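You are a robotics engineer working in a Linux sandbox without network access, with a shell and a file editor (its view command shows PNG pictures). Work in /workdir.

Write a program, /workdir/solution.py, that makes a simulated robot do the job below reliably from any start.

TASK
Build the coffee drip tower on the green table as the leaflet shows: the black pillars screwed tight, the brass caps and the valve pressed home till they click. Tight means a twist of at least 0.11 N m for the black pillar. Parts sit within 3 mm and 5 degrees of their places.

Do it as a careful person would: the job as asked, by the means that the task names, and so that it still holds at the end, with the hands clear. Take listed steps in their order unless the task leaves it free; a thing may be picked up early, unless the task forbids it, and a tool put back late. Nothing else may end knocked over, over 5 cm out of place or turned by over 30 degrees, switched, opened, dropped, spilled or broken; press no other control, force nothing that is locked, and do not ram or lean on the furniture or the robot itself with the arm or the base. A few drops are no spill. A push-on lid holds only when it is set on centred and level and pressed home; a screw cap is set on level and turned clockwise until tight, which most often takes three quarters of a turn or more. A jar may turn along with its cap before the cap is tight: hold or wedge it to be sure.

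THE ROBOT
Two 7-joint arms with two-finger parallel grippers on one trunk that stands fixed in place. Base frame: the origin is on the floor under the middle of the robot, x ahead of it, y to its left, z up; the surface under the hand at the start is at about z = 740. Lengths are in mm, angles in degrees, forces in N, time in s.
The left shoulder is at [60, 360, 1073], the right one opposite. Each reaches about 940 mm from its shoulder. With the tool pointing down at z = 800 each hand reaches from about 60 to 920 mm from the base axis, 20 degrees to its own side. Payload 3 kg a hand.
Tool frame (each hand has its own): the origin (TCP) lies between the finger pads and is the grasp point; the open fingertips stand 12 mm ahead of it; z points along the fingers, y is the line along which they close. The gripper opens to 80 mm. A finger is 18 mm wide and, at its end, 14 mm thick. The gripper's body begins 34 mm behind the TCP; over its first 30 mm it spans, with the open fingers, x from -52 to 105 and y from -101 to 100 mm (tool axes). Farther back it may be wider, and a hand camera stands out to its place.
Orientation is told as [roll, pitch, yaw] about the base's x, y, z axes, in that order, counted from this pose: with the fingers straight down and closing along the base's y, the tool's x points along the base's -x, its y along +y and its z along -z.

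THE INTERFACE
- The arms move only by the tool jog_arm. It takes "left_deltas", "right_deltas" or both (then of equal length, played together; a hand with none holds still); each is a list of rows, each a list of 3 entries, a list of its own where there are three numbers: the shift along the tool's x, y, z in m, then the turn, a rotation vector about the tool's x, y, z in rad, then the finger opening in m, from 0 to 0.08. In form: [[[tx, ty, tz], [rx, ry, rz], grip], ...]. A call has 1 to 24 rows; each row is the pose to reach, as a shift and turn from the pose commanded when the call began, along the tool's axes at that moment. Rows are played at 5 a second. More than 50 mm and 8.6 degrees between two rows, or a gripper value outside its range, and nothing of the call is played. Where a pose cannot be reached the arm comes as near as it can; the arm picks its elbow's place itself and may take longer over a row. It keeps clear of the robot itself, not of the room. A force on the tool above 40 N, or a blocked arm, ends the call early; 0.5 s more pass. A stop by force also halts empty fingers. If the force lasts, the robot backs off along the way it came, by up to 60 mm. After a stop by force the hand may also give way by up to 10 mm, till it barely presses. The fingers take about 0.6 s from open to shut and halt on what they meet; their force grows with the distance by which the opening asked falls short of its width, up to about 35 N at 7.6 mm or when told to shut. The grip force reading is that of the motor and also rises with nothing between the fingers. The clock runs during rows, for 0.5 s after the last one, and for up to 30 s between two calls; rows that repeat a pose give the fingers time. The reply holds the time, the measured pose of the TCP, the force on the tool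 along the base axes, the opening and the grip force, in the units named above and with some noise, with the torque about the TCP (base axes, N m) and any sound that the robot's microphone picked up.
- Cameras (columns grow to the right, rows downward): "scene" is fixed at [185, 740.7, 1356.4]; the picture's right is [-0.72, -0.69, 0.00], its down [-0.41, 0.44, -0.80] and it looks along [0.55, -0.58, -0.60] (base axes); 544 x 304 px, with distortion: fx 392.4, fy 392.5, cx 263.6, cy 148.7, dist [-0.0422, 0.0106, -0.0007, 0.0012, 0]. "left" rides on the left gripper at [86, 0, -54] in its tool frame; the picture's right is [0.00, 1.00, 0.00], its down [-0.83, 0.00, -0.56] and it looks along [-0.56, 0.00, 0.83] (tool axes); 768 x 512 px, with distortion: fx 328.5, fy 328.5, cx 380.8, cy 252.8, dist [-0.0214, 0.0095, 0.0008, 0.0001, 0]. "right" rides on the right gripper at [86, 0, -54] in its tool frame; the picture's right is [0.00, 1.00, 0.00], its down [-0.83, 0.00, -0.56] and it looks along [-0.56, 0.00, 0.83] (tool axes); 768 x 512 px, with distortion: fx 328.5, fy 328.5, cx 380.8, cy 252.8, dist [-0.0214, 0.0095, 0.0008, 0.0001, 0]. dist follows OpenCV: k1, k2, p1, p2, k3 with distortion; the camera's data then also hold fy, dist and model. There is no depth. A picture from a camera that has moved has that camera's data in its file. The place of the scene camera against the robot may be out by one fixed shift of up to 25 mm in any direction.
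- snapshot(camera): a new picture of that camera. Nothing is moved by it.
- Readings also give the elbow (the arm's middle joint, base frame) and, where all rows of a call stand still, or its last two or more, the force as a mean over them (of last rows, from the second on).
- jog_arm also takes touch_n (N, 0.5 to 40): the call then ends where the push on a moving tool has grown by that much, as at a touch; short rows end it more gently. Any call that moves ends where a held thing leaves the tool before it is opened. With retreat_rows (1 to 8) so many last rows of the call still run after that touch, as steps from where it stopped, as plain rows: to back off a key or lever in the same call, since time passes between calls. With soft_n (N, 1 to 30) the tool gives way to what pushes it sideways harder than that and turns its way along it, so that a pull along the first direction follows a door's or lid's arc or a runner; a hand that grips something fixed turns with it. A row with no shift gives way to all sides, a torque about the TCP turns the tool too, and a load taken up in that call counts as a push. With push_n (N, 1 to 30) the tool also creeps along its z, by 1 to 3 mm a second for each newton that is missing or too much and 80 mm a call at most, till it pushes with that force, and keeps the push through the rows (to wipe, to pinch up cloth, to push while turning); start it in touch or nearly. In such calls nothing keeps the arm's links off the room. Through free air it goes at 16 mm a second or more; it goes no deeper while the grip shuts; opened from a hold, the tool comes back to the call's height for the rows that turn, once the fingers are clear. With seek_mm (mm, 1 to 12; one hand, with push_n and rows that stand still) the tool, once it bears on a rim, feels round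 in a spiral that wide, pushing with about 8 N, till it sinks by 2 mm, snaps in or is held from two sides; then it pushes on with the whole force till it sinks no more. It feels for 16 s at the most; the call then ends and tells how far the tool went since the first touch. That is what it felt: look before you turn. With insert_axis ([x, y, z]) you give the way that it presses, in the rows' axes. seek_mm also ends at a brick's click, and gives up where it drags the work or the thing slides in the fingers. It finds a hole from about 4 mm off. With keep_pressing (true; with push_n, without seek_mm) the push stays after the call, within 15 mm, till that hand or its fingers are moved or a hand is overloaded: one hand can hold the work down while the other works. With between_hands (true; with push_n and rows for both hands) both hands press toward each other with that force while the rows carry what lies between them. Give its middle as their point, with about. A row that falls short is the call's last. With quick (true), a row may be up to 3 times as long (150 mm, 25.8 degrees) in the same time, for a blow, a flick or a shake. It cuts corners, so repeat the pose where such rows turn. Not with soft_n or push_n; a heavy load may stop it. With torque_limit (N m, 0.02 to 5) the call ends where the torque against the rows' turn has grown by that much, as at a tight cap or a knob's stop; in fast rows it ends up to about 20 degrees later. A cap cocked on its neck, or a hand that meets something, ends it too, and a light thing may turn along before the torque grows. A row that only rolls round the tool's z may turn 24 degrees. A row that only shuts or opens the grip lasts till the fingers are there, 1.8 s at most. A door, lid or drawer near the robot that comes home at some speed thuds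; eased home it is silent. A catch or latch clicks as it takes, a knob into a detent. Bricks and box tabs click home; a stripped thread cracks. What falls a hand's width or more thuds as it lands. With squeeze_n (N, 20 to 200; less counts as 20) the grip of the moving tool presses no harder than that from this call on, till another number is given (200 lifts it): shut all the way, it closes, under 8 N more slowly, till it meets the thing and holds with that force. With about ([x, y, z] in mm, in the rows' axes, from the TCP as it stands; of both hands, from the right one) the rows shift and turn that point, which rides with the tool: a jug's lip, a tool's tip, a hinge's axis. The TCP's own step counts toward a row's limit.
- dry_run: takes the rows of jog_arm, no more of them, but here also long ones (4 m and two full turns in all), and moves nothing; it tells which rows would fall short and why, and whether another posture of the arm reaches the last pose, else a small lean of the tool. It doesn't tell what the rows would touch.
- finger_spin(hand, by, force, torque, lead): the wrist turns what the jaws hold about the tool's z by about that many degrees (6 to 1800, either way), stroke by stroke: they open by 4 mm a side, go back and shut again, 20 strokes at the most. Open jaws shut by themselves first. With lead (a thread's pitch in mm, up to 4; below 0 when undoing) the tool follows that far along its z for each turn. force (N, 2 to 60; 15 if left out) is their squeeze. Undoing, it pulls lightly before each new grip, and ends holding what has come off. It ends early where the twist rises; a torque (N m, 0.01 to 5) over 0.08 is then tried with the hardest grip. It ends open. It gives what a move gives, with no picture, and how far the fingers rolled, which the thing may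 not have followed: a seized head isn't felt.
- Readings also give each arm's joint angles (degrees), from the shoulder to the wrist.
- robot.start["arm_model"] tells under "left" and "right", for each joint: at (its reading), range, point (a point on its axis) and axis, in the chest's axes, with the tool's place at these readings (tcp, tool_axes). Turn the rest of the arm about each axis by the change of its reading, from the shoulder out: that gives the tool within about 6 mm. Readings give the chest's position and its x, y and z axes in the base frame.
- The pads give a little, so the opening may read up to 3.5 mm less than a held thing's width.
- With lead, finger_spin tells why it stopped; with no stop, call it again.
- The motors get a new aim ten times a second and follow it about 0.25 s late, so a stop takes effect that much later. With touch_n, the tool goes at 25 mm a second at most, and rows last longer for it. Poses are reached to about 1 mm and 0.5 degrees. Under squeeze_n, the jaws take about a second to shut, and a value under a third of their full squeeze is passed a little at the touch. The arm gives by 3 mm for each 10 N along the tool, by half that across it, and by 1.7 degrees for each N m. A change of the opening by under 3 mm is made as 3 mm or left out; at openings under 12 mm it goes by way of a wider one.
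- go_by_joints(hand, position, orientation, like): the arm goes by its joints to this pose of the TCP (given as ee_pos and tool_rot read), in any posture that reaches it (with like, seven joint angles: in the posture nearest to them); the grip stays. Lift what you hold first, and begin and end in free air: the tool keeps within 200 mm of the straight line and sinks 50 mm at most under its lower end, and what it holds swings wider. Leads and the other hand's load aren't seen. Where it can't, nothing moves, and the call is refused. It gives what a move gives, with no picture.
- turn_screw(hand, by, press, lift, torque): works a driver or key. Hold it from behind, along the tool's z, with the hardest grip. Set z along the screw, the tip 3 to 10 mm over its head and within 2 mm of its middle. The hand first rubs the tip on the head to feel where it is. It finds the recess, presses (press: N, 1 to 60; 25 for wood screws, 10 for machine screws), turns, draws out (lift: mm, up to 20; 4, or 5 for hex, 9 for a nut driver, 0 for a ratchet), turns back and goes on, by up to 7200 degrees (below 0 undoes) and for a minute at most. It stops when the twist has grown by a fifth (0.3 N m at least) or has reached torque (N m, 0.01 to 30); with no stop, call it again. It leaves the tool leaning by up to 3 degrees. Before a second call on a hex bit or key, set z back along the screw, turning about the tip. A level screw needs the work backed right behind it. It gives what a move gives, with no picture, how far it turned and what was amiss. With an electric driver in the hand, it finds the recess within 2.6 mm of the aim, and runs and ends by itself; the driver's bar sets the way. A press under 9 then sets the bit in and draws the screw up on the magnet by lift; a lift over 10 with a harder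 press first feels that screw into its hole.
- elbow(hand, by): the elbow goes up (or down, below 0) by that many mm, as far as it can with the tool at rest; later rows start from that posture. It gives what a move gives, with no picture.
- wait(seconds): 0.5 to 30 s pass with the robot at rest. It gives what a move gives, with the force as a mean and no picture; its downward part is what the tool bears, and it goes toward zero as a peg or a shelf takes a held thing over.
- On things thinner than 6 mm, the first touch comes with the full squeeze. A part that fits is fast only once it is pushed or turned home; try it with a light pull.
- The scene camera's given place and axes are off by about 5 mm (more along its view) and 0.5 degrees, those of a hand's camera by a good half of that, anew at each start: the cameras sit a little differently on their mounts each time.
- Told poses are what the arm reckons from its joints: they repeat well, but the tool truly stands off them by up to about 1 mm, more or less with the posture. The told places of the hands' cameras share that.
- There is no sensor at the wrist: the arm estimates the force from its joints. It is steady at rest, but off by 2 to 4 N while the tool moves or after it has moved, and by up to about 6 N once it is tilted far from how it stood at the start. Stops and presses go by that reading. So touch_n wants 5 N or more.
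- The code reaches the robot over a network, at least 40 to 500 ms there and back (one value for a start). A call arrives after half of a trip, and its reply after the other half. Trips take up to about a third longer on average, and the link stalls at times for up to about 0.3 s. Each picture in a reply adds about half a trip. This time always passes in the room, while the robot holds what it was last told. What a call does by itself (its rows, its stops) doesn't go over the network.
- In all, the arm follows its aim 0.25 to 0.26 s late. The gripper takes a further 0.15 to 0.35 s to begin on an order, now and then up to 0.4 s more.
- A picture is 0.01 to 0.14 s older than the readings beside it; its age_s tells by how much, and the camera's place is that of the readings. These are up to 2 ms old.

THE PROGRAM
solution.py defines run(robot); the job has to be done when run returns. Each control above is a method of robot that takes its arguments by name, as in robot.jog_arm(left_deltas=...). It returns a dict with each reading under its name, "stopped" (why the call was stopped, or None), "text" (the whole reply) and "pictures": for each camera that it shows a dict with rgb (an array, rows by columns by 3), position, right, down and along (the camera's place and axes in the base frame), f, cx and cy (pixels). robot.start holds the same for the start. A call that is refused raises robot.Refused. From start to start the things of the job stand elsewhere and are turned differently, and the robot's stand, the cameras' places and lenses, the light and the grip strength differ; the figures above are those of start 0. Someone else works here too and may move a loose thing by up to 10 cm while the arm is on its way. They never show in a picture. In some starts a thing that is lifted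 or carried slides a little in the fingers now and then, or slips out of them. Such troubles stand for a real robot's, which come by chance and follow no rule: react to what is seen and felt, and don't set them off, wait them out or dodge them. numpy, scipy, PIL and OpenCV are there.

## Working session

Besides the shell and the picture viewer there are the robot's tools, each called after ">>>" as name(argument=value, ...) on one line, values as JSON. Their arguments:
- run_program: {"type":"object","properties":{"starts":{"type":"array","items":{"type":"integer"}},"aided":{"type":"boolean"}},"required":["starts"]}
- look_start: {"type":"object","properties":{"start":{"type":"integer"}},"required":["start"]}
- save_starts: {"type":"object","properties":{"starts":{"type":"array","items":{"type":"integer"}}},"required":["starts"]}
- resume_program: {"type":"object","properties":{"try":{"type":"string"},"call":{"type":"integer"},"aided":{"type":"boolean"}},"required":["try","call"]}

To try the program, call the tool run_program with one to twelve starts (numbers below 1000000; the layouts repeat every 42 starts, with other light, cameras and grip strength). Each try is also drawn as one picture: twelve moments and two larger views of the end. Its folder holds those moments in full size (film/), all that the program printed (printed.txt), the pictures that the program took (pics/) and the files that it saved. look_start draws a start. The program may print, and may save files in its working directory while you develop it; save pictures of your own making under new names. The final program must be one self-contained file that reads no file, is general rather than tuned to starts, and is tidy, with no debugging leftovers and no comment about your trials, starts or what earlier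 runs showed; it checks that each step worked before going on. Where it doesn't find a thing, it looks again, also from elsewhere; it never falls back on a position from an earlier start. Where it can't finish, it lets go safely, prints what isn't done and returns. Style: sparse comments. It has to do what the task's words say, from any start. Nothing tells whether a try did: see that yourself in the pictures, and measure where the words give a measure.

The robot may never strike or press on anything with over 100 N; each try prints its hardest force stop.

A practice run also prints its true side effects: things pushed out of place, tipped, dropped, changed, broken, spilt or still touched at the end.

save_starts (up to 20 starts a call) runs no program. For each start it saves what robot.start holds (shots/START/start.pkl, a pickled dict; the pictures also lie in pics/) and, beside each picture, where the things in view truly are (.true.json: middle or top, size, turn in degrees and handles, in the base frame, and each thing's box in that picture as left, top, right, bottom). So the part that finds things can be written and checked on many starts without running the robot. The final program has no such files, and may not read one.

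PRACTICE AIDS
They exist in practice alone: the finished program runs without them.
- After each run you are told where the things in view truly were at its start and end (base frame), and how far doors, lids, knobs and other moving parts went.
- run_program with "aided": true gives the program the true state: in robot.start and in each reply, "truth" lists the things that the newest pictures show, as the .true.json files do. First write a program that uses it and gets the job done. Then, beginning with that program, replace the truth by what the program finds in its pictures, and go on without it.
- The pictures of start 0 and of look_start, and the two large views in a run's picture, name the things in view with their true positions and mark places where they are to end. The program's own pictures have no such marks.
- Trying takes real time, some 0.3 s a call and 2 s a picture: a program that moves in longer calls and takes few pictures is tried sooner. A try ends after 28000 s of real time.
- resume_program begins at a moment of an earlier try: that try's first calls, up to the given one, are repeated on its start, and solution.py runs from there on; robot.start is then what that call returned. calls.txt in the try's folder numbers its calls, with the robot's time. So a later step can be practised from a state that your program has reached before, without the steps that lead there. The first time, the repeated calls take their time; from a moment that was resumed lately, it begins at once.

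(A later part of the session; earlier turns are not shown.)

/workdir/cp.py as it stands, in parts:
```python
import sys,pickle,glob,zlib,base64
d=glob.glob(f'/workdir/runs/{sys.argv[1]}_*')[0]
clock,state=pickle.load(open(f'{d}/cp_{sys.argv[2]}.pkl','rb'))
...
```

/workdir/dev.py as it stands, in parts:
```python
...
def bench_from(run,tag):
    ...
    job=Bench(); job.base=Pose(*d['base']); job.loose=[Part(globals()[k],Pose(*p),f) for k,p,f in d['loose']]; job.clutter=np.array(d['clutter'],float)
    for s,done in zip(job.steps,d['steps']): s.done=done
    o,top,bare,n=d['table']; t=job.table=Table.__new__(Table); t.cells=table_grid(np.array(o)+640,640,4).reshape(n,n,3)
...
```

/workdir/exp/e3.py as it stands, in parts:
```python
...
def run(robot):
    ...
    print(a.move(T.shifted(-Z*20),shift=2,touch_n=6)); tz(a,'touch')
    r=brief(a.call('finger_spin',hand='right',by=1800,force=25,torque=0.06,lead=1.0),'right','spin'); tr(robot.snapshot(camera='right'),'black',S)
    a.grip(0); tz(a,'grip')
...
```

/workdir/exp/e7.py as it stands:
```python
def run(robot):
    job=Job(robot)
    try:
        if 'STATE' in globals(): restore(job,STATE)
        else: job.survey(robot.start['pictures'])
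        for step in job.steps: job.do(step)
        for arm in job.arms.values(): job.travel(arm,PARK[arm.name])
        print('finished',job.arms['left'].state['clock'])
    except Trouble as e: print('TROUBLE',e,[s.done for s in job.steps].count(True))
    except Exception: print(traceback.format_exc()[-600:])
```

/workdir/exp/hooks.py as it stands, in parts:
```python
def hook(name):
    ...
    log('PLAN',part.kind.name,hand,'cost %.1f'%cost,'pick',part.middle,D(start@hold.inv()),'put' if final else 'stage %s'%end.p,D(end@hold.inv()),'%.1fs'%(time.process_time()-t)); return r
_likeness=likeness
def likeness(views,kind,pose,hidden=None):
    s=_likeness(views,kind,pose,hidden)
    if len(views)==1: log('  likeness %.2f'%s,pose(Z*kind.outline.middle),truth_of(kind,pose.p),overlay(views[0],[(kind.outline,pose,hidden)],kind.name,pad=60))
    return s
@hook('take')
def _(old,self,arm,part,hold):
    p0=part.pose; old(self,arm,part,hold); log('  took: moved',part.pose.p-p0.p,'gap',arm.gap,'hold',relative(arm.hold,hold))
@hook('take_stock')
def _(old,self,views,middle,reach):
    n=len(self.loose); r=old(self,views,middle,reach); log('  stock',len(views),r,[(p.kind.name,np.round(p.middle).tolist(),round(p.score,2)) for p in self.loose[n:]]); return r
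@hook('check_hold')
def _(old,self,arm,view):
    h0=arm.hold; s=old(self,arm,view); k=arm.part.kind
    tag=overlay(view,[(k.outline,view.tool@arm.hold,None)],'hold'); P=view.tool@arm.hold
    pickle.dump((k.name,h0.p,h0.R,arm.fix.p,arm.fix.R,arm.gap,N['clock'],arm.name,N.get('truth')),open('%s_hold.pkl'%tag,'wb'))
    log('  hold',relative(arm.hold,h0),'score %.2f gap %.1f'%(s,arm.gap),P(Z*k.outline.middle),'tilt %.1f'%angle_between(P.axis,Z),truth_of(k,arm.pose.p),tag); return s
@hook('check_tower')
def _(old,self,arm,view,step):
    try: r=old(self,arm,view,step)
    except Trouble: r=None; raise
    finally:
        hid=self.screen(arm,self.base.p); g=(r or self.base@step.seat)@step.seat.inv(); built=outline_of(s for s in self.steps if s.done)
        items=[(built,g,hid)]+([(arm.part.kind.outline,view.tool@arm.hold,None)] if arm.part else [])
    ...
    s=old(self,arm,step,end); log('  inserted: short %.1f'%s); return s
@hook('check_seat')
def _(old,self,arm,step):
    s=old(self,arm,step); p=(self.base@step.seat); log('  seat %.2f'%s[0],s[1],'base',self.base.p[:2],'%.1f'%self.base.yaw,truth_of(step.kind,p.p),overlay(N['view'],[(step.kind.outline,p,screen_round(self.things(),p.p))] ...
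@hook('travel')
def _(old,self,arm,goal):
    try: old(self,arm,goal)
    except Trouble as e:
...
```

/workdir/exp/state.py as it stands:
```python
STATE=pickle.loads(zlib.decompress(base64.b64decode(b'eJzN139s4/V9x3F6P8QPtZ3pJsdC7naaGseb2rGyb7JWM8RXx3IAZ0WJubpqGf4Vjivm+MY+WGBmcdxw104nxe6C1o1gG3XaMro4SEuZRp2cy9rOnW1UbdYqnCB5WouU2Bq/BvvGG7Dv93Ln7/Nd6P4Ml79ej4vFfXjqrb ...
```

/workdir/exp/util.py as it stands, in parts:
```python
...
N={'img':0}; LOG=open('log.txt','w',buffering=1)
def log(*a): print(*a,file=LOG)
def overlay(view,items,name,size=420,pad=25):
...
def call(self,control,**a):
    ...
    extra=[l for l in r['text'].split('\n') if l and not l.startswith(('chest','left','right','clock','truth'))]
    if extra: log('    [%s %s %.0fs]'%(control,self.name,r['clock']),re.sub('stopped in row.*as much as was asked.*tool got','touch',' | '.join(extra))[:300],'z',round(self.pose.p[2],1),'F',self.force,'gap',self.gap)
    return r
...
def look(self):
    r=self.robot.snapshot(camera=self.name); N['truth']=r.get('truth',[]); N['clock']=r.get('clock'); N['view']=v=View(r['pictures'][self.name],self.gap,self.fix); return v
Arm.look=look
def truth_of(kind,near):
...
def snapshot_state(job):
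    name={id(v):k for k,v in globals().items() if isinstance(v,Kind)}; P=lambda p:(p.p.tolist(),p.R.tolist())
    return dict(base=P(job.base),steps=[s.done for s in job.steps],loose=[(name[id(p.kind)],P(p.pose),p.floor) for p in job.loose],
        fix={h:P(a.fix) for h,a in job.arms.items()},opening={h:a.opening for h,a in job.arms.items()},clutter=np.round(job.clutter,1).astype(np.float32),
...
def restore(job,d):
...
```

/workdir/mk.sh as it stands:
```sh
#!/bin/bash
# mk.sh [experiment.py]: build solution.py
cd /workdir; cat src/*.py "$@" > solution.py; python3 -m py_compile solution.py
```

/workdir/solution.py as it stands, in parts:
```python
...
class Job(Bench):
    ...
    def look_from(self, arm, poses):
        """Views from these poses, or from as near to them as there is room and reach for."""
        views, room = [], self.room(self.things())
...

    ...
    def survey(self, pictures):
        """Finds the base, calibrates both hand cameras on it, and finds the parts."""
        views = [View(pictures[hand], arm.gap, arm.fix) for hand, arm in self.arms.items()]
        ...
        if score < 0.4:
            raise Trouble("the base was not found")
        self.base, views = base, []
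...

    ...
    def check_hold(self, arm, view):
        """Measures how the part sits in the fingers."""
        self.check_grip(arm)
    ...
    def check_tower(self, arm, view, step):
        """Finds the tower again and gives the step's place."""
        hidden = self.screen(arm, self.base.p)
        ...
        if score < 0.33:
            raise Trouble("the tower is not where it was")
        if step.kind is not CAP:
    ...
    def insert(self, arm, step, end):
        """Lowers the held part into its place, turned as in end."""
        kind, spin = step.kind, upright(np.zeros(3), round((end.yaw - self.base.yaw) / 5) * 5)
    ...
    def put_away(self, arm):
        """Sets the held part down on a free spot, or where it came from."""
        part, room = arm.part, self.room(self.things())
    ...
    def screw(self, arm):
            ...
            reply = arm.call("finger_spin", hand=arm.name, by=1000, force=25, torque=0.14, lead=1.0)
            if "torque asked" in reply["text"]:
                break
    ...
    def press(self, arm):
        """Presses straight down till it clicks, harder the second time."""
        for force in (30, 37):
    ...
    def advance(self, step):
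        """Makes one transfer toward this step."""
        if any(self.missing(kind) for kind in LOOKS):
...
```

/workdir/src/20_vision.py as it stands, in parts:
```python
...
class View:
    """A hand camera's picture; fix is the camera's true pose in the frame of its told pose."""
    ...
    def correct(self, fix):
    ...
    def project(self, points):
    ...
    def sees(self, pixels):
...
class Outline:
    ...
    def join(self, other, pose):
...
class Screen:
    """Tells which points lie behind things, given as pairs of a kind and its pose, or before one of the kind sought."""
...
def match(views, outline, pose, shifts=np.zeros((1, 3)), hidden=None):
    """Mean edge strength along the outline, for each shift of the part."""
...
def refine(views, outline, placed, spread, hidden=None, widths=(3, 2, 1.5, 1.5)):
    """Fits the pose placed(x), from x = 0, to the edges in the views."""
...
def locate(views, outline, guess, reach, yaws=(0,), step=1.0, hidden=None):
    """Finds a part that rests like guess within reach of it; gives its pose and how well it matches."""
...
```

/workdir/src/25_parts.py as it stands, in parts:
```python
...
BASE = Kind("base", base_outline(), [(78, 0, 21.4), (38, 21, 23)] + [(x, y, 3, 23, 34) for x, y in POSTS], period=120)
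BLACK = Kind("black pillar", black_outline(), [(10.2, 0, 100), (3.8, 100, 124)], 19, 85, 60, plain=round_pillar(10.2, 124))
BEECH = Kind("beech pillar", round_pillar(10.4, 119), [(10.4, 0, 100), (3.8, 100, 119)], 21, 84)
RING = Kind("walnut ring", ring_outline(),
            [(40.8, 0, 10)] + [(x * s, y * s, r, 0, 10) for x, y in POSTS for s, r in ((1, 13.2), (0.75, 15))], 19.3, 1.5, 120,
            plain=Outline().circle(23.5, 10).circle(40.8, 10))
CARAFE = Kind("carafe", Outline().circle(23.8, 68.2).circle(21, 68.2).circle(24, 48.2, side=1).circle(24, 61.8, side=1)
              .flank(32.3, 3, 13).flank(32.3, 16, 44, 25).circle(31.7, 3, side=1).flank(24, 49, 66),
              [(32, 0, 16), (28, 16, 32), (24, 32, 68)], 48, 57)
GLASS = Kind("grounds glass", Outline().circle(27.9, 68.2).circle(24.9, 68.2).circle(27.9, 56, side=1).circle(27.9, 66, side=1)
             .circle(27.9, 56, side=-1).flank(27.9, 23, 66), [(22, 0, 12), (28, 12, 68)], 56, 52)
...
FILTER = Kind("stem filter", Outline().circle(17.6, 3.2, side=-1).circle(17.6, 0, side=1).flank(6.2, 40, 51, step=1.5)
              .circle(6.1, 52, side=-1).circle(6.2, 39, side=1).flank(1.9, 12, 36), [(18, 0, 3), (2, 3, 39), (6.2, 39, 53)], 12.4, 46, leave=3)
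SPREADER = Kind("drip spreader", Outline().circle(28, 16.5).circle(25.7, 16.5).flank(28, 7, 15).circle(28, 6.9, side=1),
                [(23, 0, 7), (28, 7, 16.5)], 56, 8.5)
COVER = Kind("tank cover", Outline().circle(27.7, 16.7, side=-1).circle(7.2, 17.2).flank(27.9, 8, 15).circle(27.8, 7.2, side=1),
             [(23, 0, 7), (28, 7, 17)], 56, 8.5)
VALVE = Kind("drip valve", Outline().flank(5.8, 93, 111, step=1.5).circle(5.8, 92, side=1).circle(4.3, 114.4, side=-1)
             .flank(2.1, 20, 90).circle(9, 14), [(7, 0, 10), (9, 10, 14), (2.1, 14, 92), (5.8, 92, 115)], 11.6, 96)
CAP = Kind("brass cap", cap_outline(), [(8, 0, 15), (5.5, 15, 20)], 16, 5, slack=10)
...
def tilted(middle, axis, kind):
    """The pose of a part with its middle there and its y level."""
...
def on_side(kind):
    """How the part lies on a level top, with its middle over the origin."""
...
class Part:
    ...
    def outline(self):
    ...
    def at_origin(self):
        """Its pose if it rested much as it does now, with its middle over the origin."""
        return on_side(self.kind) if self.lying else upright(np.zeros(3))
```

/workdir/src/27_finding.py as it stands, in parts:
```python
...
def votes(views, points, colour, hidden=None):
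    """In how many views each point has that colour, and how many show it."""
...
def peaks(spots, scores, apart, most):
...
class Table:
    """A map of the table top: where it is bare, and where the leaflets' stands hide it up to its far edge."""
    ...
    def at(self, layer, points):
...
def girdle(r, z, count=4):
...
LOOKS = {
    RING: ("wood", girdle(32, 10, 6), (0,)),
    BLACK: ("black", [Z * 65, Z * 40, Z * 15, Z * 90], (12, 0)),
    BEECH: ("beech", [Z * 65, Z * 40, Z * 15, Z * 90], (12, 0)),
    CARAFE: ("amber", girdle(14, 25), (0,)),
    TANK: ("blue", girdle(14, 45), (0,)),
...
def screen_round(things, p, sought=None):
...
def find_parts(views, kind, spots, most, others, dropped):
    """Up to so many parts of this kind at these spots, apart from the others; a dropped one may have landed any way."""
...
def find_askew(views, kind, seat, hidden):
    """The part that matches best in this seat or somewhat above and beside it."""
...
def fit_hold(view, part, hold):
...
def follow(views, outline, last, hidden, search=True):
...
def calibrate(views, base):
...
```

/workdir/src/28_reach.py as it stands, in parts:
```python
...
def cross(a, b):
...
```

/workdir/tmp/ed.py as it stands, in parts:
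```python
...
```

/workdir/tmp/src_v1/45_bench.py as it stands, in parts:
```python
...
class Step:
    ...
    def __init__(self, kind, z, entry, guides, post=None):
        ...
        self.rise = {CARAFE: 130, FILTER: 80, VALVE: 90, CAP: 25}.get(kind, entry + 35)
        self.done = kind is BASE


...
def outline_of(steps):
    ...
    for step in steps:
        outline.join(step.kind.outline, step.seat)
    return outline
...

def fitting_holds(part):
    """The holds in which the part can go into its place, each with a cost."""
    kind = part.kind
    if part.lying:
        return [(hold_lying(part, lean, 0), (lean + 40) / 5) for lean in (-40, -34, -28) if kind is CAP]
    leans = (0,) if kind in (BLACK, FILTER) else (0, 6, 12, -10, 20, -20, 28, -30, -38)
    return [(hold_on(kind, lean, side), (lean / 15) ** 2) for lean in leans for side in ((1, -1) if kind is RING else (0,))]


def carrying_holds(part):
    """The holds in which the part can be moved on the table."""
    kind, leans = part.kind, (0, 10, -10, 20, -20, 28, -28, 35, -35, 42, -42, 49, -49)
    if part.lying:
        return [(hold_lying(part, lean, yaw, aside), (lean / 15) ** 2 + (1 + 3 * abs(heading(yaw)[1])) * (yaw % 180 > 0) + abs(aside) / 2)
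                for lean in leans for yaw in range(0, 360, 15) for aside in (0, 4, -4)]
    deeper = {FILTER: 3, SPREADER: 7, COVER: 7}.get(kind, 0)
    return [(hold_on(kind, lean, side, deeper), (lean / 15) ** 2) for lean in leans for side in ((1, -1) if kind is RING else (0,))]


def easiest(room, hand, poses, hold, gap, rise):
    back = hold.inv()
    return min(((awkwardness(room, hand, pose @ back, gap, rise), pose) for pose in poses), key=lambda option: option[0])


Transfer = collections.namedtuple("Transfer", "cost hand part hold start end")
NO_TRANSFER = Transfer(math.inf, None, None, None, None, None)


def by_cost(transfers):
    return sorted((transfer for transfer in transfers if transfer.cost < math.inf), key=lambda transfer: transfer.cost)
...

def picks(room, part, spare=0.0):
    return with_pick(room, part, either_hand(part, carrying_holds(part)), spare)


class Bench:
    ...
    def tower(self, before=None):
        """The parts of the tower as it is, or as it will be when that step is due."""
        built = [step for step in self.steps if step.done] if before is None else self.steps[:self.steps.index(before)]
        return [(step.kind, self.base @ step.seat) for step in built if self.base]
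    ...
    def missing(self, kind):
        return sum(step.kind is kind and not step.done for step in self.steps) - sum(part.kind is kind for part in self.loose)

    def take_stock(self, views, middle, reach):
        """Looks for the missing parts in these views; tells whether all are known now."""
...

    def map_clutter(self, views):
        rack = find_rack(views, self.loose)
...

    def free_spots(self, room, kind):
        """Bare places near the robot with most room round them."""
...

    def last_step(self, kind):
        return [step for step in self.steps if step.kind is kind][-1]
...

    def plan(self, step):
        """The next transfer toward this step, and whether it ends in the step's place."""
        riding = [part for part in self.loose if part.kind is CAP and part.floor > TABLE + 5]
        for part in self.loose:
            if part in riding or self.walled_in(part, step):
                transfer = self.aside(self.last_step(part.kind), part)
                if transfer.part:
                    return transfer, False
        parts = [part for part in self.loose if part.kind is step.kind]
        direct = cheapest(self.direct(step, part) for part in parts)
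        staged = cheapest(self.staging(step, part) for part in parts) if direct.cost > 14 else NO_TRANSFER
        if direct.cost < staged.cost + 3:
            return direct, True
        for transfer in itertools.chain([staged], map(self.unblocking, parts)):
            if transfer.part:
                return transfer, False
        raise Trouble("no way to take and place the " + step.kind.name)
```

```bash
cd /workdir && python3 - <<'EOF'
exec(open('/workdir/tmp/ed.py').read())
f='src/45_bench.py'
sub(f,'''        self.done = kind is BASE
''','''        self.placed, self.fast = kind is BASE, kind not in (BLACK, CAP, VALVE)

    @property
    def done(self):
        return self.placed and self.fast
''')
sub(f,'''        outline.join(step.kind.outline, step.seat)''','''        outline.join(BLACK.plain if step.kind is BLACK else step.kind.outline, step.seat)''')
block(f,'def fitting_holds','def easiest','''def fitting_holds(part):
    """The holds in which the part can go upright into its place, each with a cost."""
    kind = part.kind
    if part.lying and kind is CAP:
        return [(hold_lying(part, lean, 0, 15), (lean + 40) / 5) for lean in (-40, -34, -28)]
    if part.lying:
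        slants = [(hold, cost, angle_between(hold.axis, -Z)) for hold, cost in carrying_holds(part)]
        return [(hold, cost / 2 + slant / 15) for hold, cost, slant in slants if slant < 66 and hold.inv().p[2] > 60]
    leans = (0,) if kind in (BLACK, FILTER) else (0, 6, 12, -10, 20, -20, 28, -30, -38)
    return [(hold_on(kind, lean, side), (lean / 15) ** 2) for lean in leans for side in ((1, -1) if kind is RING else (0,))]


def carrying_holds(part):
    """The holds in which the part can be moved on the table."""
    kind, leans = part.kind, (0, 10, -10, 20, -20, 28, -28, 35, -35, 42, -42, 49, -49)
    if part.lying and kind is CAP:
        return [(hold_lying(part, lean, yaw, 15 if lean <= -28 and yaw == 0 else 10, aside),
                 (lean / 15) ** 2 + (1 + 3 * abs(heading(yaw)[1])) * (yaw % 180 > 0) + abs(aside) / 2)
                for lean in leans for yaw in range(0, 360, 15) for aside in (0, 4, -4)]
    if part.lying:
        holds = [(hold_lying(part, lean, yaw, along, above=above), (lean / 25) ** 2 + abs(along - 80) / 20 + above)
                 for lean in leans for yaw in (0, 180) for along in ((103,) if kind is VALVE else (88, 74, 55, 35, 15))
                 for above in ((0,) if kind is VALVE else (0, 6, 12))]
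        return [(hold, cost) for hold, cost in holds if fits_hand(kind, hold)]
    deeper = {FILTER: 3, SPREADER: 7, COVER: 7}.get(kind, 0)
    return [(hold_on(kind, lean, side, deeper), (lean / 15) ** 2) for lean in leans for side in ((1, -1) if kind is RING else (0,))]


''')
sub(f,'''def picks(room, part, spare=0.0):
    return with_pick(room, part, either_hand(part, carrying_holds(part)), spare)
''','''def picks(room, part, spare=0.0, holds=carrying_holds):
    return with_pick(room, part, either_hand(part, holds(part)), spare)


def toppled(part):
    return part.lying and part.kind in (BLACK, BEECH)
''')
sub(f,"[step for step in self.steps if step.done] if before","[step for step in self.steps if step.placed] if before")
sub(f,"step.kind is kind and not step.done for","step.kind is kind and not step.placed for")
block(f,'    def take_stock','    def map_clutter','''    def take_stock(self, views, middle, reach, dropped):
        """Looks for the missing parts in these views; tells whether all are known now."""
        spots = self.table.spots(middle, reach, 2.5)
        for kind in LOOKS:
            if self.missing(kind) > 0:
                self.loose += find_parts(views, kind, spots, self.missing(kind), self.things(), dropped)
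        return not any(self.missing(kind) for kind in LOOKS)

''')
block(f,'    def free_spots','    def last_step','''    def free_spots(self, room, part):
        """Bare places near the robot with most room round them."""
        spots = self.table.spots((550, self.base.p[1]), 420, 30)
        spots = spots[(abs(spots[:, 0] - 560) < 165) & self.table.at(self.table.bare, spots) & (self.table.at(self.table.leeway, spots) > 70)]
        gaps = np.array([np.hypot(*(room.points[:, :2] - p[:2]).T).min() for p in spots])
        merit = 200 + np.minimum(gaps, 120) - 0.1 * np.hypot(*(spots - [520, 0, 0])[:, :2].T) \\
            + 0.3 * np.minimum(np.hypot(*(spots - self.base.p)[:, :2].T), 260)
        return peaks(spots, merit * (gaps > 25 + (part.kind.height / 2 if part.lying else part.kind.radius)), 100, 6)

    def ways_in(self, step, part, room):
        kind, ways = step.kind, either_hand(part, fitting_holds(part))
        seats = alike((self.base @ step.seat).shifted(Z * 22 * (kind is FILTER)), 120 if kind is RING else 0)
        return ways if toppled(part) else [with_put(room, way, seats, kind.width + kind.leave, step.rise) for way in ways]

    def direct(self, step, part):
        room = self.room(self.things(part))
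        return NO_TRANSFER if toppled(part) else cheapest(with_pick(room, part, self.ways_in(step, part, room)))

    def shifting(self, step, part, holds, rest):
        """A transfer to a spot where the part rests as rest does at the origin, and from where it can be taken on."""
        now, then, kind = self.room(self.things(part)), self.room(self.things(part, step)), part.kind
        taken, model = picks(now, part, 8, holds)[:24], Part(kind, rest, 0)
        rests = [Part(kind, upright(spot, yaw) @ rest) for spot in self.free_spots(then, model)
                 for yaw in (range(0, 360, 30) if model.lying else (0,))]
        ways = by_cost(self.ways_in(step, model, then))[:30] if taken else []
        best = NO_TRANSFER
        for onward in by_cost(cheapest(with_pick(then, rest, ways)) for rest in rests):
            ends = [onward.part.pose] if model.lying else alike(onward.part.pose, 120 if kind is RING else 0)
            for transfer in taken:
                if transfer.cost + onward.cost + 1 < best.cost:
                    transfer = transfer._replace(cost=transfer.cost + onward.cost)
                    best = cheapest([best, with_put(now, transfer, ends, span(kind, transfer.hold) + 8, 50)])
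        return best

    def staging(self, step, part):
        """A transfer to a better spot on the table; a toppled pillar is stood up there if it can be."""
        raised = self.shifting(step, part, fitting_holds, upright(np.zeros(3))) if toppled(part) else NO_TRANSFER
        return raised if raised.cost < 30 else cheapest([raised, self.shifting(step, part, carrying_holds, part.at_origin)])

''')
block(f,'    def plan',None,'''    def plan(self, step):
        """The next transfer toward this step, and whether it ends in the step's place."""
        for part in sorted(self.loose, key=toppled, reverse=True):
            if toppled(part) or part.kind is CAP and part.floor > TABLE + 5 or self.walled_in(part, step):
                transfer = self.aside(step if part.kind is step.kind else self.last_step(part.kind), part)
                if transfer.part:
                    return transfer, False
        parts = [part for part in self.loose if part.kind is step.kind]
        direct = cheapest(self.direct(step, part) for part in parts)
        staged = cheapest(self.staging(step, part) for part in parts) if direct.cost > 14 else NO_TRANSFER
        if direct.cost < staged.cost + 3:
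            return direct, True
        for transfer in itertools.chain([staged], map(self.unblocking, parts)):
            if transfer.part:
                return transfer, False
        raise Trouble("no way to take and place the " + step.kind.name)


''')
sub('src/25_parts.py',"return on_side(self.kind) if self.lying else upright(np.zeros(3))","return on_side(self.kind) if self.lying or self.kind is VALVE else upright(np.zeros(3))")
sub('src/25_parts.py','"""Its pose if it rested much as it does now, with its middle over the origin."""','"""Its pose if it were set down over the origin, much as it rests now."""')
EOF
cat > src/50_job.py <<'EOF'
# ---------------------------------------------------------------- the job

PARK = {"left": Pose([430, 500, 1100], tool(0)), "right": Pose([430, -500, 1100], tool(0))}
NUDGES = ((0, 0), (1.3, 0), (-1.3, 0), (0, 0), (0, 1.3), (0, -1.3), (2.6, 0), (-2.6, 0))


class Job(Bench):
    def __init__(self, robot):
        super().__init__()
        state = dict(robot.start)
        self.arms = {name: Arm(robot, name, state) for name in HANDS}
        self.lost_near = None

    def screen(self, arm, near, without=None):
        return screen_round(self.things(without) + arm.load, near)

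    def built(self):
        return outline_of(step for step in self.steps if step.placed)

    def travel(self, arm, goal):
        for other in self.arms.values():
            if other is not arm and goal is not PARK[arm.name] and dist(other.pose.p, PARK[other.name].p) > 30:
                self.travel(other, PARK[other.name])
        room = self.room(self.things())
        way = route(room, arm, goal, 22) or route(room, arm, goal, 11)
        if way is None:
            raise Trouble(f"no clear way for the {arm.name} arm")
        stopped = arm.move(*way)
        self.check_grip(arm)
        if stopped or dist(arm.pose.p, goal.p) > 6 or twist(arm.pose, goal) > 3:
            raise Trouble(f"the {arm.name} arm did not get there: {stopped or 'out of reach'}")

    def approach(self, arm, pose, rise):
        """Goes to that far above the pose; a pose that can't be got to is not planned again."""
        held = arm.part
        try:
            self.travel(arm, pose.shifted(Z * rise))
        except Trouble:
            if arm.part is held:
                self.failed.append((arm.name, pose))
            raise

    def look_from(self, arm, poses):
        """Views from these poses, or from as near to them as there is room and reach for."""
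        views, room, arm.opening = [], self.room(self.things()), 80
        for pose in poses:
            options = (within_reach(arm.name, pose.shifted(Z * up)) for up in (0, 50, 100, 150, 200))
            for option in (o for o in options if clearance(room, arm, o) > 25):
                with contextlib.suppress(Trouble):
                    self.travel(arm, option)
                views.append(arm.look())
                break
        return views

    # ------------------------------------------------------------ looking for things

    def overview(self, arm):
        side, centre = SIDE[arm.name], self.base.p * [1, 1, 0]
        spots = ((-150, 300, -18), (30, 290, -8), (40, 70, -12), (-150, 70, -18))
        return self.look_from(arm, [Pose(centre + [x, side * y, 1030], tool(0, lean)) for x, y, lean in spots])

    def close_ups(self, arm, p, height):
        yaws = [bearing(p - SHOULDER[arm.name]) + SIDE[arm.name] * a for a in (75, 0, -85)]
        return self.look_from(arm, [Pose(p * [1, 1, 0] - heading(yaw) * 35 + Z * height, tool(yaw)) for yaw in yaws])

    def survey(self, pictures):
        """Finds the base, calibrates both hand cameras on it, and finds the parts."""
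        views = [View(pictures[hand], arm.gap, arm.fix) for hand, arm in self.arms.items()]
        base, score = find_base(views, (650, 50), 450)
        for arm, (x, y) in itertools.product(self.arms.values(), ((450, 200), (600, 0))):
            if score < 0.55:
                views += self.look_from(arm, [Pose([x, y * SIDE[arm.name], 1080], tool(0, -10))])
                base, score = find_base(views, (650, 50), 450)
        if score < 0.4:
            raise Trouble("the base was not found")
        self.base, views = base, []
        for arm in self.arms.values():
            wide = self.overview(arm)
            close = self.close_ups(arm, self.base.p, 915)
            arm.fix, self.base = calibrate(close + wide[2:], self.base)
            for view in wide:
                view.correct(arm.fix)
            views += wide + close
        self.table = Table(views, self.base.p)
        self.take_stock(views, self.base.p, 560, False)
        self.map_clutter(views)

    def searches(self):
        """Sets of views, with the middle and reach of what they cover: round the loss, overall, then piece by piece."""
        def round_about(p):
            arm = min(self.arms.values(), key=lambda a: dist(SHOULDER[a.name], p) + 0.3 * dist(a.pose.p, p))
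            return self.close_ups(arm, p, 930), p, 190

        if self.lost_near is not None:
            yield round_about(self.lost_near)
        yield [view for arm in self.arms.values() for view in self.overview(arm)], self.base.p, 560
        for x, y in ((120, 0), (-150, 0), (0, 200), (0, -200), (150, 300), (150, -300), (-170, 300), (-170, -300)):
            yield round_about(self.base.p + [x, y, 0])

    def refresh(self, views):
        """Finds the tower again, and forgets the parts that are no longer where they were."""
        if sum(view.sees(view.project(self.base(girdle(60, 22)))).mean() for view in views) >= 1.5:
            base, score = follow(views, self.built(), self.base, screen_round(self.things(), self.base.p))
            if score < 0.4:
                base, _ = find_base(views, self.base.p, 130, self.built(), self.base.yaw)
                moved = [(step.kind, base @ step.seat) for step in self.steps if step.placed and base]
                base, score = follow(views, self.built(), base, Screen(moved)) if base else (None, 0)
            self.base = base if score >= 0.4 else self.base
        for part in list(self.loose):
            hidden, (colour, marks, _) = screen_round(self.things(part), part.middle), LOOKS[part.kind]
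            near = [view for view in views if dist(view.cam.p, part.middle) < 380]
            if votes(near, part.pose(marks), colour, hidden)[1].mean() >= 2 and likeness(near, part, hidden) < 0.12:
                self.loose.remove(part)

    def find_in_seat(self, views, step):
        """Looks for a missing part in or just above this step's place."""
        kind, seat = step.kind, self.base @ step.seat
        hidden = screen_round([thing for thing in self.things() if (kind, thing[0]) != (FILTER, GLASS)], seat.p, kind)
        part = find_askew(views, kind, seat, hidden)
        if match(views, kind.plain, part.pose, hidden=hidden)[0] > 0.45 and likeness(views, part, hidden) > 0.2:
            offset = part.pose.p - seat.p
            step.placed = math.hypot(*offset[:2]) < 3 and offset[2] < (3 if step.fast else 9) and angle_between(part.pose.axis, Z) < 5
            if not step.placed:
                self.loose.append(Part(kind, tilted(part.middle, part.pose.axis, kind) if part.lying else part.pose))

    def seek(self, step):
        """Looks for the missing parts until they are found or it has looked everywhere."""
        for views, middle, reach in self.searches():
            self.refresh(views)
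            if self.missing(step.kind) and not step.placed and dist(middle[:2], self.base.p[:2]) < 120:
                self.find_in_seat(views, step)
            if self.take_stock(views, middle, reach, True):
                break
        self.lost_near = None

    def lose(self, part, near):
        if part in self.loose:
            self.loose.remove(part)
        self.lost_near = near

    # ------------------------------------------------------------ taking and placing

    def take(self, arm, part, hold):
        kind, width = part.kind, span(part.kind, hold)
        arm.opening = min(width + kind.slack, 80)
        planned = part.pose @ hold.inv()
        self.approach(arm, planned, 60)
        view, hidden = arm.look(), self.screen(arm, part.pose.p, part)
        half, pitch = (180, 10) if kind is CAP and part.lying else (12, 2) if part.lying else (kind.period / 2, 3)
        part.pose, _ = locate([view], part.outline, part.pose, 9, np.arange(-half, half + 1, pitch), hidden=hidden)
        grasp = part.pose @ hold.inv()
        if likeness([view], part, hidden) < 0.33:
            self.lose(part, part.middle)
            raise Trouble(f"the {kind.name} is not where it was")
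        if awkwardness(self.room(self.things(part)), arm.name, grasp, arm.opening, 60) == math.inf and \
                (dist(grasp.p, planned.p) > 2.5 or twist(grasp, planned) > 6):
            raise Trouble(f"the {kind.name} has moved")
        if arm.move(grasp.shifted(Z * 35)) or arm.move(grasp, shift=5, touch_n=9) or dist(arm.pose.p, grasp.p) > 3:
            self.failed.append((arm.name, grasp))
            arm.move(grasp.shifted(Z * 60))
            raise Trouble(f"the fingers did not get to the {kind.name}")
        arm.grip(0)
        if not kind.width - 4 < arm.gap < width + 3:
            arm.grip(width + kind.slack)
            arm.move(grasp.shifted(Z * 60))
            self.lose(part, part.middle)
            raise Trouble(f"the fingers missed the {kind.name}")
        self.loose.remove(part)
        arm.part, arm.hold = part, centred(kind, arm.pose.inv() @ part.pose, hold)
        arm.lift(20, shift=6)
        arm.lift(40)
        self.check_grip(arm)

    def check_grip(self, arm):
        if arm.part and arm.gap < arm.part.kind.width - 5:
            part, arm.part, arm.hold = arm.part, None, None
            self.lose(part, arm.pose.p)
            raise Trouble(f"the {part.kind.name} slipped out")

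    def check_hold(self, arm, view):
        """Measures how the part sits in the fingers."""
        self.check_grip(arm)
        hold, score = fit_hold(view, arm.part, arm.hold)
        if score > 0.3:
            arm.hold = hold
        return score

    def check_tower(self, arm, view, step):
        """Finds the tower again and gives the step's place."""
        hidden, sidelong = self.screen(arm, self.base.p), arm.part.lying
        base, score = follow([view], self.built(), self.base, hidden, not sidelong)
        if score < 0.33:
            self.lost_near = self.base.p
            raise Trouble("the tower is not where it was")
        if not sidelong:
            self.base = base
        found = refine([view], outline_of(step.guides), lambda x: base @ upright([x[0], x[1], 0], x[2]),
                       (0.4, 0.4, 0.15 if step.kind is RING else 1e-3), hidden, (2.5, 1.5, 1.5))
        return found @ step.seat

    def insert(self, arm, step, end):
        """Lowers the held part into its place, turned as in end."""
        kind, spin = step.kind, upright(np.zeros(3), round((end.yaw - self.base.yaw) / 5) * 5)
        planned = end @ arm.hold.inv()
        self.approach(arm, planned, step.rise)
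        for ahead, aside in NUDGES:
            view = arm.look()
            self.check_hold(arm, view)
            goal = self.check_tower(arm, view, step) @ spin @ arm.hold.inv()
            goal = goal.shifted(np.cross(Z, goal.R[:, 1]) * -ahead + goal.R[:, 1] * aside)
            if twist(goal, planned) > 12 + abs(wrap(end.yaw - (self.base @ spin).yaw)):
                raise Trouble(f"the {kind.name} has tipped in the fingers")
            arm.move(Pose([*goal.p[:2], arm.pose.p[2]], goal.R))
            self.check_grip(arm)
            touched = arm.move(goal.shifted(Z * (step.entry + 4)), shift=5, touch_n=8) or \
                arm.move(goal.shifted(Z * -10), shift=1.3, touch_n=6)
            short = arm.pose.p[2] - goal.p[2]
            if touched and arm.gap > kind.width - 5 and short < {BLACK: 6.5, CAP: 6, VALVE: 7}.get(kind, 3):
                return short
            if arm.gap < kind.width - 5:
                arm.grip(kind.width + kind.leave)
                self.let_go(arm, step.rise - short)
                self.lost_near = self.base.p
                raise Trouble(f"the {kind.name} slipped out")
            arm.lift(step.rise - short, shift=10)
        self.failed.append((arm.name, planned))
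        raise Trouble(f"the {kind.name} does not go into its place")

    def let_go(self, arm, rise):
        arm.grip(max(arm.gap + 3, span(arm.part.kind, arm.hold) + arm.part.kind.leave))
        arm.part = arm.hold = None
        arm.lift(25, shift=8)
        arm.lift(max(rise - 25, 10))

    def set_down(self, arm, end):
        part = arm.part
        self.approach(arm, end @ arm.hold.inv(), 50)
        if end.axis[2] > 0.9:
            self.check_hold(arm, arm.look())
        goal = end @ arm.hold.inv()
        arm.move(goal.shifted(Z * 40))
        touched = arm.move(goal.shifted(Z * 5), shift=5, touch_n=8) or arm.move(goal.shifted(Z * -10), shift=1.3, touch_n=6)
        self.check_grip(arm)
        if not touched or arm.pose.p[2] > goal.p[2] + 9:
            self.failed.append((arm.name, goal))
            arm.move(goal.shifted(Z * 55), shift=10)
            raise Trouble(f"the {part.kind.name} did not come down on the table")
        self.let_go(arm, 55)
        self.loose.append(Part(part.kind, end, part.floor if dist(end.p, part.pose.p) < 1 else TABLE))

    def put_away(self, arm):
        """Sets the held part down on a free spot, or where it came from."""
        part, room = arm.part, self.room(self.things())
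        ends = [upright(spot, yaw) @ part.at_origin for spot in self.free_spots(room, part) for yaw in range(0, 360, 30)]
        cost, end = easiest(room, arm.name, ends + alike(part.pose, 360 if part.lying else 60), arm.hold, part.kind.width + 8, 50)
        if cost == math.inf:
            raise Trouble(f"no place to put the {part.kind.name} down")
        self.set_down(arm, end)

    # ------------------------------------------------------------ making fast

    def screw(self, arm):
        """Turns the pillar between the fingers till the twist is well above what is asked."""
        for angle in (1000, 460, 60, 60, 300):
            if "torque asked" in arm.call("finger_spin", hand=arm.name, by=angle, force=25, torque=0.14, lead=1.0)["text"]:
                arm.call("finger_spin", hand=arm.name, by=14, force=25, torque=0.25, lead=1.0)
                return True
        return False

    def press(self, arm):
        """Presses straight down till it clicks, harder the second time."""
        for force in (30, 37):
            if "snap" not in arm.heard:
                arm.lift(-36, shift=1.5, touch_n=force)
        return "snap" in arm.heard

    def fasten(self, step):
        """Goes back to a part that sits in its place, to screw it tight or to press it home with shut fingers."""
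        kind, seat = step.kind, self.base @ step.seat
        hold, gap = (hold_on(BLACK, 0), 36) if kind is BLACK else (Pose(Z * (kind.height + 14), DOWN).inv(), 0)
        room = self.room([(other, pose) for other, pose in self.things() if dist(pose.p, seat.p) > 1])
        cost, pose, arm = min(((*easiest(room, name, alike(seat, 0), hold, gap, 50), arm) for name, arm in self.arms.items()),
                              key=lambda option: option[0])
        if cost == math.inf:
            raise Trouble(f"no way to get at the {kind.name}")
        arm.opening, arm.heard = gap, ""
        self.approach(arm, pose @ hold.inv(), 50)
        blocked = arm.lift(-50 if kind is BLACK else -62, shift=3, touch_n=7)
        step.fast = (not blocked and self.screw(arm)) if kind is BLACK else self.press(arm)
        arm.opening = arm.gap
        arm.lift(55, shift=10)
        self.check_seat(arm, step)
        if not step.fast:
            raise Trouble(f"the {kind.name} is not fast")

    def check_seat(self, arm, step):
        """Makes sure that the part is seen in its place; also follows the tower."""
        view, kind = arm.look(), step.kind
        if view.tool.axis[2] < -0.8:
            base, score = follow([view], self.built(), self.base, screen_round(self.things(), self.base.p))
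            self.base = base if score > 0.4 else self.base
        seat = self.base @ step.seat
        others = [(other, pose) for other, pose in self.things() if dist(pose.p, seat.p) > 1 and (kind, other) != (FILTER, GLASS)]
        pose, score = locate([view], BLACK.plain if kind is BLACK else kind.outline, seat, 5, hidden=screen_round(others, seat.p))
        step.placed = score > 0.4 and dist(pose.p, seat.p) < 4
        if not step.placed:
            self.lost_near = seat.p
            raise Trouble(f"the {kind.name} is not seen in its place")
        return score, (pose.p - seat.p)[:2]

    def bring(self, step):
        """Makes one transfer toward this step."""
        transfer, final = self.plan(step)
        arm, transfer.part.pose = self.arms[transfer.hand], transfer.start
        self.take(arm, transfer.part, transfer.hold)
        if not final:
            return self.set_down(arm, transfer.end)
        arm.heard = ""
        self.insert(arm, step, transfer.end)
        if step.kind is BLACK:
            if math.hypot(*arm.hold.inv().p[:2]) > 1.2 or angle_between(arm.hold.axis, -Z) > 1.5:
                pillar = arm.pose @ arm.hold
                arm.grip(34)
                arm.move(upright(pillar.p, pillar.yaw) @ transfer.hold.inv(), shift=2)
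            step.fast = self.screw(arm)
        elif not step.fast:
            step.fast = self.press(arm)
        self.let_go(arm, {CARAFE: 130, CAP: 40}.get(step.kind, 55))
        step.placed = True
        self.check_seat(arm, step)

    def advance(self, step):
        for arm in self.arms.values():
            self.check_grip(arm)
            if arm.part:
                self.put_away(arm)
        if self.lost_near is not None or not step.placed and not any(part.kind is step.kind for part in self.loose):
            self.seek(step)
        if not step.placed:
            self.bring(step)
        elif not step.fast:
            self.fasten(step)

    def do(self, step):
        """Keeps at a step through setbacks; a part that only won't click doesn't hold up the rest."""
        setbacks = 0
        for _ in range(30):
            if step.done or step.placed and step.kind is not BLACK and setbacks > 2:
                return
            try:
                self.advance(step)
            except Trouble as trouble:
                print(f"Setback: {trouble}.")
                setbacks += 1
                if setbacks > 8:
                    break
        raise Trouble(f"gave up on the {step.kind.name}")

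    def wind_up(self):
        """Sets down whatever is held and takes the hands clear."""
        for arm in self.arms.values():
            for _ in range(3):
                with contextlib.suppress(Trouble):
                    self.check_grip(arm)
                    if arm.part:
                        self.put_away(arm)
            with contextlib.suppress(Trouble):
                if arm.part:
                    arm.lift(TABLE - arm.pose.p[2], shift=5, touch_n=7)
                    self.let_go(arm, 80)
                self.travel(arm, PARK[arm.name])


def run(robot):
    job = Job(robot)
    try:
        job.survey(robot.start["pictures"])
        if any(job.missing(kind) for kind in LOOKS):
            job.seek(job.steps[0])
        for step in job.steps:
            job.do(step)
    except Trouble as trouble:
        print(f"Stopped: {trouble}.")
    job.wind_up()
    undone = [step.kind.name + (" (in place but not fast)" if step.placed else "") for step in job.steps if not step.done]
    print("Not done: " + ", ".join(undone) if undone else "The drip tower is built.")
EOF
python3 - <<'EOF'
exec(open('/workdir/tmp/ed.py').read())
f='exp/hooks.py'
block(f,'_likeness=likeness','@hook(\'take\')','''_likeness=likeness
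def likeness(views,part,hidden=None):
    s=_likeness(views,part,hidden)
    if len(views)==1 and views[0] is N.get('view') and not N.get('seeking'): log('  likeness %.2f'%s,part.middle,truth_of(part.kind,part.middle),overlay(views[0],[(part.outline,part.pose,hidden)],part.kind.name,pad=60))
    return s
@hook('seek')
def _(old,self,step):
    N['seeking']=True; log('SEEK',self.lost_near)
    try: old(self,step)
    finally: N['seeking']=False
@hook('refresh')
def _(old,self,views):
    L=list(self.loose); b=self.base; old(self,views); log('  refresh',len(views),'base',self.base.p[:2]-b.p[:2],'%.1f'%(self.base.yaw-b.yaw),'forgot',[(p.kind.name,p.middle) for p in L if p not in self.loose])
@hook('find_in_seat')
def _(old,self,views,step):
    n=len(self.loose); old(self,views,step); log('  in seat',step.placed,[(p.middle,p.pose.axis) for p in self.loose[n:]])
@hook('fasten')
def _(old,self,step):
    log('FASTEN',step.kind.name); old(self,step)
''')
sub(f,'''def _(old,self,views,middle,reach):
    n=len(self.loose); r=old(self,views,middle,reach); log('  stock',len(views),r,[(p.kind.name,np.round(p.middle).tolist(),round(p.score,2)) for p in self.loose[n:]]); return r''',
'''def _(old,self,views,middle,reach,dropped):
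    n=len(self.loose); r=old(self,views,middle,reach,dropped); log('  stock',len(views),r,[(p.kind.name,np.round(p.middle).tolist(),round(angle_between(p.pose.axis,Z)),round(p.score,2))+((truth_of(p.kind,p.middle),) if dropped else ()) for p in self.loose[n:]]); return r''')
sub(f,"tag=overlay(view,[(k.outline,view.tool@arm.hold,None)],'hold')","tag=overlay(view,[(arm.part.outline,view.tool@arm.hold,None)],'hold')")
sub(f,"built=outline_of(s for s in self.steps if s.done)","built=self.built()")
block(f,"@hook('check_seat')","@hook('travel')",'''@hook('check_seat')
def _(old,self,arm,step):
    s=(0,0)
    try: s=old(self,arm,step)
    finally: p=(self.base@step.seat); log('  seat %.2f'%s[0],s[1],'base',self.base.p[:2],'%.1f'%self.base.yaw,truth_of(step.kind,p.p),overlay(N['view'],[(step.kind.outline,p,screen_round(self.things(),p.p))],'seat',pad=60))
''')
f='exp/util.py'
sub(f,"steps=[s.done for s in job.steps]","steps=[(s.placed,s.fast) for s in job.steps]")
sub(f,"for s,done in zip(job.steps,d['steps']): s.done=done","for s,done in zip(job.steps,d['steps']): s.placed,s.fast=done if isinstance(done,tuple) else (done,done or s.fast)")
sub(f,"' | '.join(extra))[:300],'z',round(self.pose.p[2],1),'F',self.force,","' | '.join(extra))[:200],'z',round(self.pose.p[2],1),'F',np.array(self.state[self.name+'_ft_force']),")
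sub('dev.py',"for s,done in zip(job.steps,d['steps']): s.done=done","for s,done in zip(job.steps,d['steps']): s.placed,s.fast=done if isinstance(done,tuple) else (done,done or s.fast)")
sub('cp.py',"d=glob.glob(f'/workdir/runs/{sys.argv[1]}_*')[0]","d=glob.glob(f'/workdir/runs/{sys.argv[1]}*')[0]")
open('/workdir/exp/e7.py','w').write('''def run(robot):
    job=Job(robot)
    try:
        if 'STATE' in globals(): restore(job,STATE)
        else:
            job.survey(robot.start['pictures'])
            if any(job.missing(kind) for kind in LOOKS): job.seek(job.steps[0])
        n=0
        for step in job.steps:
            n+=not step.done
            if n>globals().get('STEPS',99): break
            job.do(step)
        job.wind_up()
        print('finished',job.arms['left'].state['clock'],[s.done for s in job.steps].count(True))
    except Trouble as e: print('TROUBLE',e,[s.done for s in job.steps].count(True))
    except Exception: print(traceback.format_exc()[-900:])
''')
EOF
cat > tmp/t12.py <<'EOF'
exec(open('/workdir/dev.py').read())
D=lambda g:'%.0f/%.0f'%(wrap(bearing(g.R[:,1])-90),np.degrees(np.arcsin(-g.R[2,0])))
for run,tag,kind,rm,(mid,tilt,b) in (('024_start30','01',BLACK,(680,-90),([694.4, -10.2, 772.7],78.7,90)),('024_start15','04',BLACK,(538,-4),([464.1,53.1,762.3],89.8,144)),('024_start14','13',BEECH,(800,-150),([491.1, 135.8, 751.8], 89.3, -132))):
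    job=bench_from(run,tag); job.loose.remove(min(job.loose,key=lambda p:dist(p.middle[:2],rm)))
    part=Part(kind,tilted(np.array(mid),turn(Z*b)@turn(Y*tilt)@Z,kind)); job.loose.append(part)
    step=[s for s in job.steps if not s.done][0]
    for k in range(3):
        t=time.time(); (cost,hand,part,hold,start,end),final=job.plan(step)
        print(run,part.kind.name,hand,'cost %.1f'%cost,'pick',part.middle,D(start@hold.inv()),'at',hold.inv().p,'put' if final else 'stage %s %s'%(end.p,end.axis),D(end@hold.inv()),'%.1fs'%(time.time()-t))
        if final: break
        job.loose.remove(part); job.loose.append(Part(part.kind,end))
EOF
python3 tmp/t12.py
```

```text
024_start30 black pillar left cost 10.5 pick [694.4 -10.2 772.7] -90/20 at [-5.7   0.   90.36] stage [520.    -0.17 740.  ] [0. 0. 1.] -90/-59 0.6s
024_start30 black pillar left cost 1.5 pick [520.    -0.17 801.6 ] -60/-0 at [ 0.  0. 97.] put -30/-0 6.0s
024_start15 black pillar right cost 13.7 pick [464.1  53.1 762.3] 144/-35 at [-6.68 -0.   90.03] stage [ 670.   -147.33  740.  ] [0. 0. 1.] 135/55 0.8s
024_start15 black pillar right cost 1.6 pick [ 670.   -147.33  801.6 ] -15/-0 at [ 0.  0. 97.] put 48/-0 5.9s
024_start14 beech pillar left cost 12.3 pick [491.1 135.8 751.8] -132/-35 at [-5.67  0.   90.08] stage [ 460.   -154.76  740.  ] [0. 0. 1.] -165/54 2.2s
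024_start14 beech pillar left cost 1.5 pick [ 460.   -154.76  799.1 ] -45/-0 at [ 0.  0. 96.] put -29/-0 3.6s
```

```bash
cd /workdir && cat > cp.py <<'EOF'
# cp.py RUN:TAG[:STEPS[:DROP]] ... -> exp/state.py holding several states keyed by clock
import sys,pickle,glob,zlib,base64
S={}
for a in sys.argv[1:]:
    run,tag,*rest=a.split(':')
    d=f'/workdir/runs/{run}'
    clock,state=pickle.load(open(f'{d}/cp_{tag}.pkl','rb'))
    L=[l.split() for l in open(d+'/calls.txt')]
    c=min(L,key=lambda l:abs(float(l[1])-clock))
    state['STEPS']=int(rest[0]) if rest else 99; state['DROP']=eval(rest[1]) if len(rest)>1 else None
    S[clock]=state; print(run,c,clock)
open('/workdir/exp/state.py','w').write('STATES=pickle.loads(zlib.decompress(base64.b64decode(%r)))\n'%base64.b64encode(zlib.compress(pickle.dumps(S))))
EOF
python3 - <<'EOF'
exec(open('/workdir/tmp/ed.py').read())
sub('exp/e7.py',"if 'STATE' in globals(): restore(job,STATE)","""if 'STATES' in globals():
            state=STATES[min(STATES,key=lambda c:abs(c-robot.start['clock']))]; restore(job,state); globals().update(STEPS=state['STEPS'],DROP=state['DROP'])""")
EOF
python3 cp.py 024_start30:01:2 024_start15:04:1 024_start14:13:2 && ./mk.sh exp/util.py exp/state.py exp/hooks.py exp/e7.py
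```

```text
024_start30 ['47', '120.4', 's', 'jog_arm'] 120.4
024_start15 ['103', '440.2', 's', 'jog_arm'] 440.2
024_start14 ['248', '814.4', 's', 'jog_arm'] 814.4
```

>>> resume_program(try="024_start30", call=47, aided=true)

```text
start 30: the program ran to its end; ended at 480 s after 71 calls; force stops 0; side effects: none; picture: runs/025_start30/film.png
truly, at the start (base frame, mm): beech pillar middle [750.0, -90.0, 811.0], turned -90.0 degrees; beech pillar middle [750.0, -145.0, 811.0], turned -90.0 degrees; beech pillar middle [750.0, -200.0, 811.0], turned -90.0 degrees; walnut ring middle [595.0, 258.0, 745.0], turned -99.0 degrees; walnut ring middle [760.0, 267.0, 745.0], turned -84.0 degrees; amber carafe middle [582.0, 385.0, 774.0], turned -98.0 degrees; grounds glass middle [478.0, 133.0, 774.0], turned 152.0 degrees; blue drip tank middle [696.0, 390.0, 779.0], turned -153.0 degrees; stem filter middle [896.0, -42.0, 766.0], turned 127.0 degrees; drip spreader middle [825.0, -166.0, 748.0], turned 7.0 degrees; tank cover middle [847.0, 74.0, 748.0], turned 38.0 degrees; black pillar middle [680.0, -90.0, 814.0], turned -90.0 degrees; brass cap middle [562.0, -133.0, 748.0], turned 120.0 degrees; black pillar middle [680.0, -145.0, 814.0], turned -90.0 degrees; brass cap middle [895.0, -131.0, 748.0], turned -100.0 degrees; black pillar middle [680.0, -200.0, 814.0], turned -90.0 degrees
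truly, at the end (base frame, mm): beech pillar middle [750.0, -90.0, 811.0], turned -90.0 degrees; beech pillar middle [750.0, -145.0, 811.0], turned -90.0 degrees; beech pillar middle [750.0, -200.0, 811.0], turned -90.0 degrees; walnut ring middle [595.0, 258.0, 745.0], turned -99.0 degrees; walnut ring middle [760.0, 267.0, 745.0], turned -84.0 degrees; amber carafe middle [582.0, 385.0, 774.0], turned -98.0 degrees; grounds glass middle [478.0, 133.0, 774.0], turned 152.0 degrees; blue drip tank middle [696.0, 390.0, 779.0], turned -153.0 degrees; stem filter middle [896.0, -42.0, 766.0], turned 127.0 degrees; drip spreader middle [825.0, -166.0, 748.0], turned 7.0 degrees; tank cover middle [430.0, -150.0, 748.0], turned -172.0 degrees; black pillar middle [738.0, 55.0, 825.0], turned -70.0 degrees; brass cap middle [562.0, -133.0, 748.0], turned 120.0 degrees; black pillar middle [680.0, -145.0, 814.0], turned -90.0 degrees; brass cap middle [895.0, -131.0, 748.0], turned -100.0 degrees; black pillar middle [662.0, 121.0, 825.0], turned -144.0 degrees
Setback: the black pillar slipped out.
finished 479.7 3
```

>>> resume_program(try="024_start15", call=103, aided=true)

```text
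start 15: the program ran to its end; ended at 630 s after 36 calls; force stops 0; side effects: none; picture: runs/026_start15/film.png
truly, at the start (base frame, mm): beech pillar middle [616.0, 39.0, 811.0], turned -98.0 degrees; beech pillar middle [608.0, -15.0, 811.0], turned -98.0 degrees; beech pillar middle [600.0, -69.0, 811.0], turned -98.0 degrees; walnut ring middle [482.0, 390.0, 745.0], turned -109.0 degrees; walnut ring middle [689.0, 386.0, 745.0], turned -98.0 degrees; amber carafe middle [461.0, 544.0, 774.0], turned 158.0 degrees; grounds glass middle [578.0, 571.0, 774.0], turned -60.0 degrees; blue drip tank middle [744.0, 536.0, 779.0], turned 63.0 degrees; stem filter middle [907.0, 127.0, 766.0], turned 128.0 degrees; drip spreader middle [761.0, -96.0, 748.0], turned 172.0 degrees; tank cover middle [722.0, 174.0, 748.0], turned 26.0 degrees; black pillar middle [547.0, 50.0, 814.0], turned -98.0 degrees; brass cap middle [436.0, 9.0, 748.0], turned 139.0 degrees; black pillar middle [539.0, -5.0, 814.0], turned -98.0 degrees; brass cap middle [431.0, 256.0, 748.0], turned 68.0 degrees; black pillar middle [531.0, -59.0, 814.0], turned -98.0 degrees
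truly, at the end (base frame, mm): beech pillar middle [616.0, 39.0, 811.0], turned -98.0 degrees; beech pillar middle [608.0, -15.0, 811.0], turned -98.0 degrees; beech pillar middle [600.0, -69.0, 811.0], turned -98.0 degrees; walnut ring middle [482.0, 390.0, 745.0], turned -109.0 degrees; walnut ring middle [689.0, 386.0, 745.0], turned -98.0 degrees; amber carafe middle [461.0, 544.0, 774.0], turned 158.0 degrees; grounds glass middle [578.0, 571.0, 774.0], turned -60.0 degrees; blue drip tank middle [744.0, 536.0, 779.0], turned 63.0 degrees; stem filter middle [907.0, 127.0, 766.0], turned 128.0 degrees; drip spreader middle [761.0, -96.0, 748.0], turned 172.0 degrees; tank cover middle [399.0, 90.0, 748.0], turned -4.0 degrees; black pillar middle [637.0, 194.0, 825.0], turned -61.0 degrees; brass cap middle [436.0, 9.0, 748.0], turned 139.0 degrees; black pillar middle [540.0, 170.0, 825.0], turned -44.0 degrees; brass cap middle [431.0, 256.0, 748.0], turned 68.0 degrees; black pillar middle [568.0, 267.0, 825.0], turned 0.0 degrees
Setback: the black pillar slipped out.
finished 629.8 4
```

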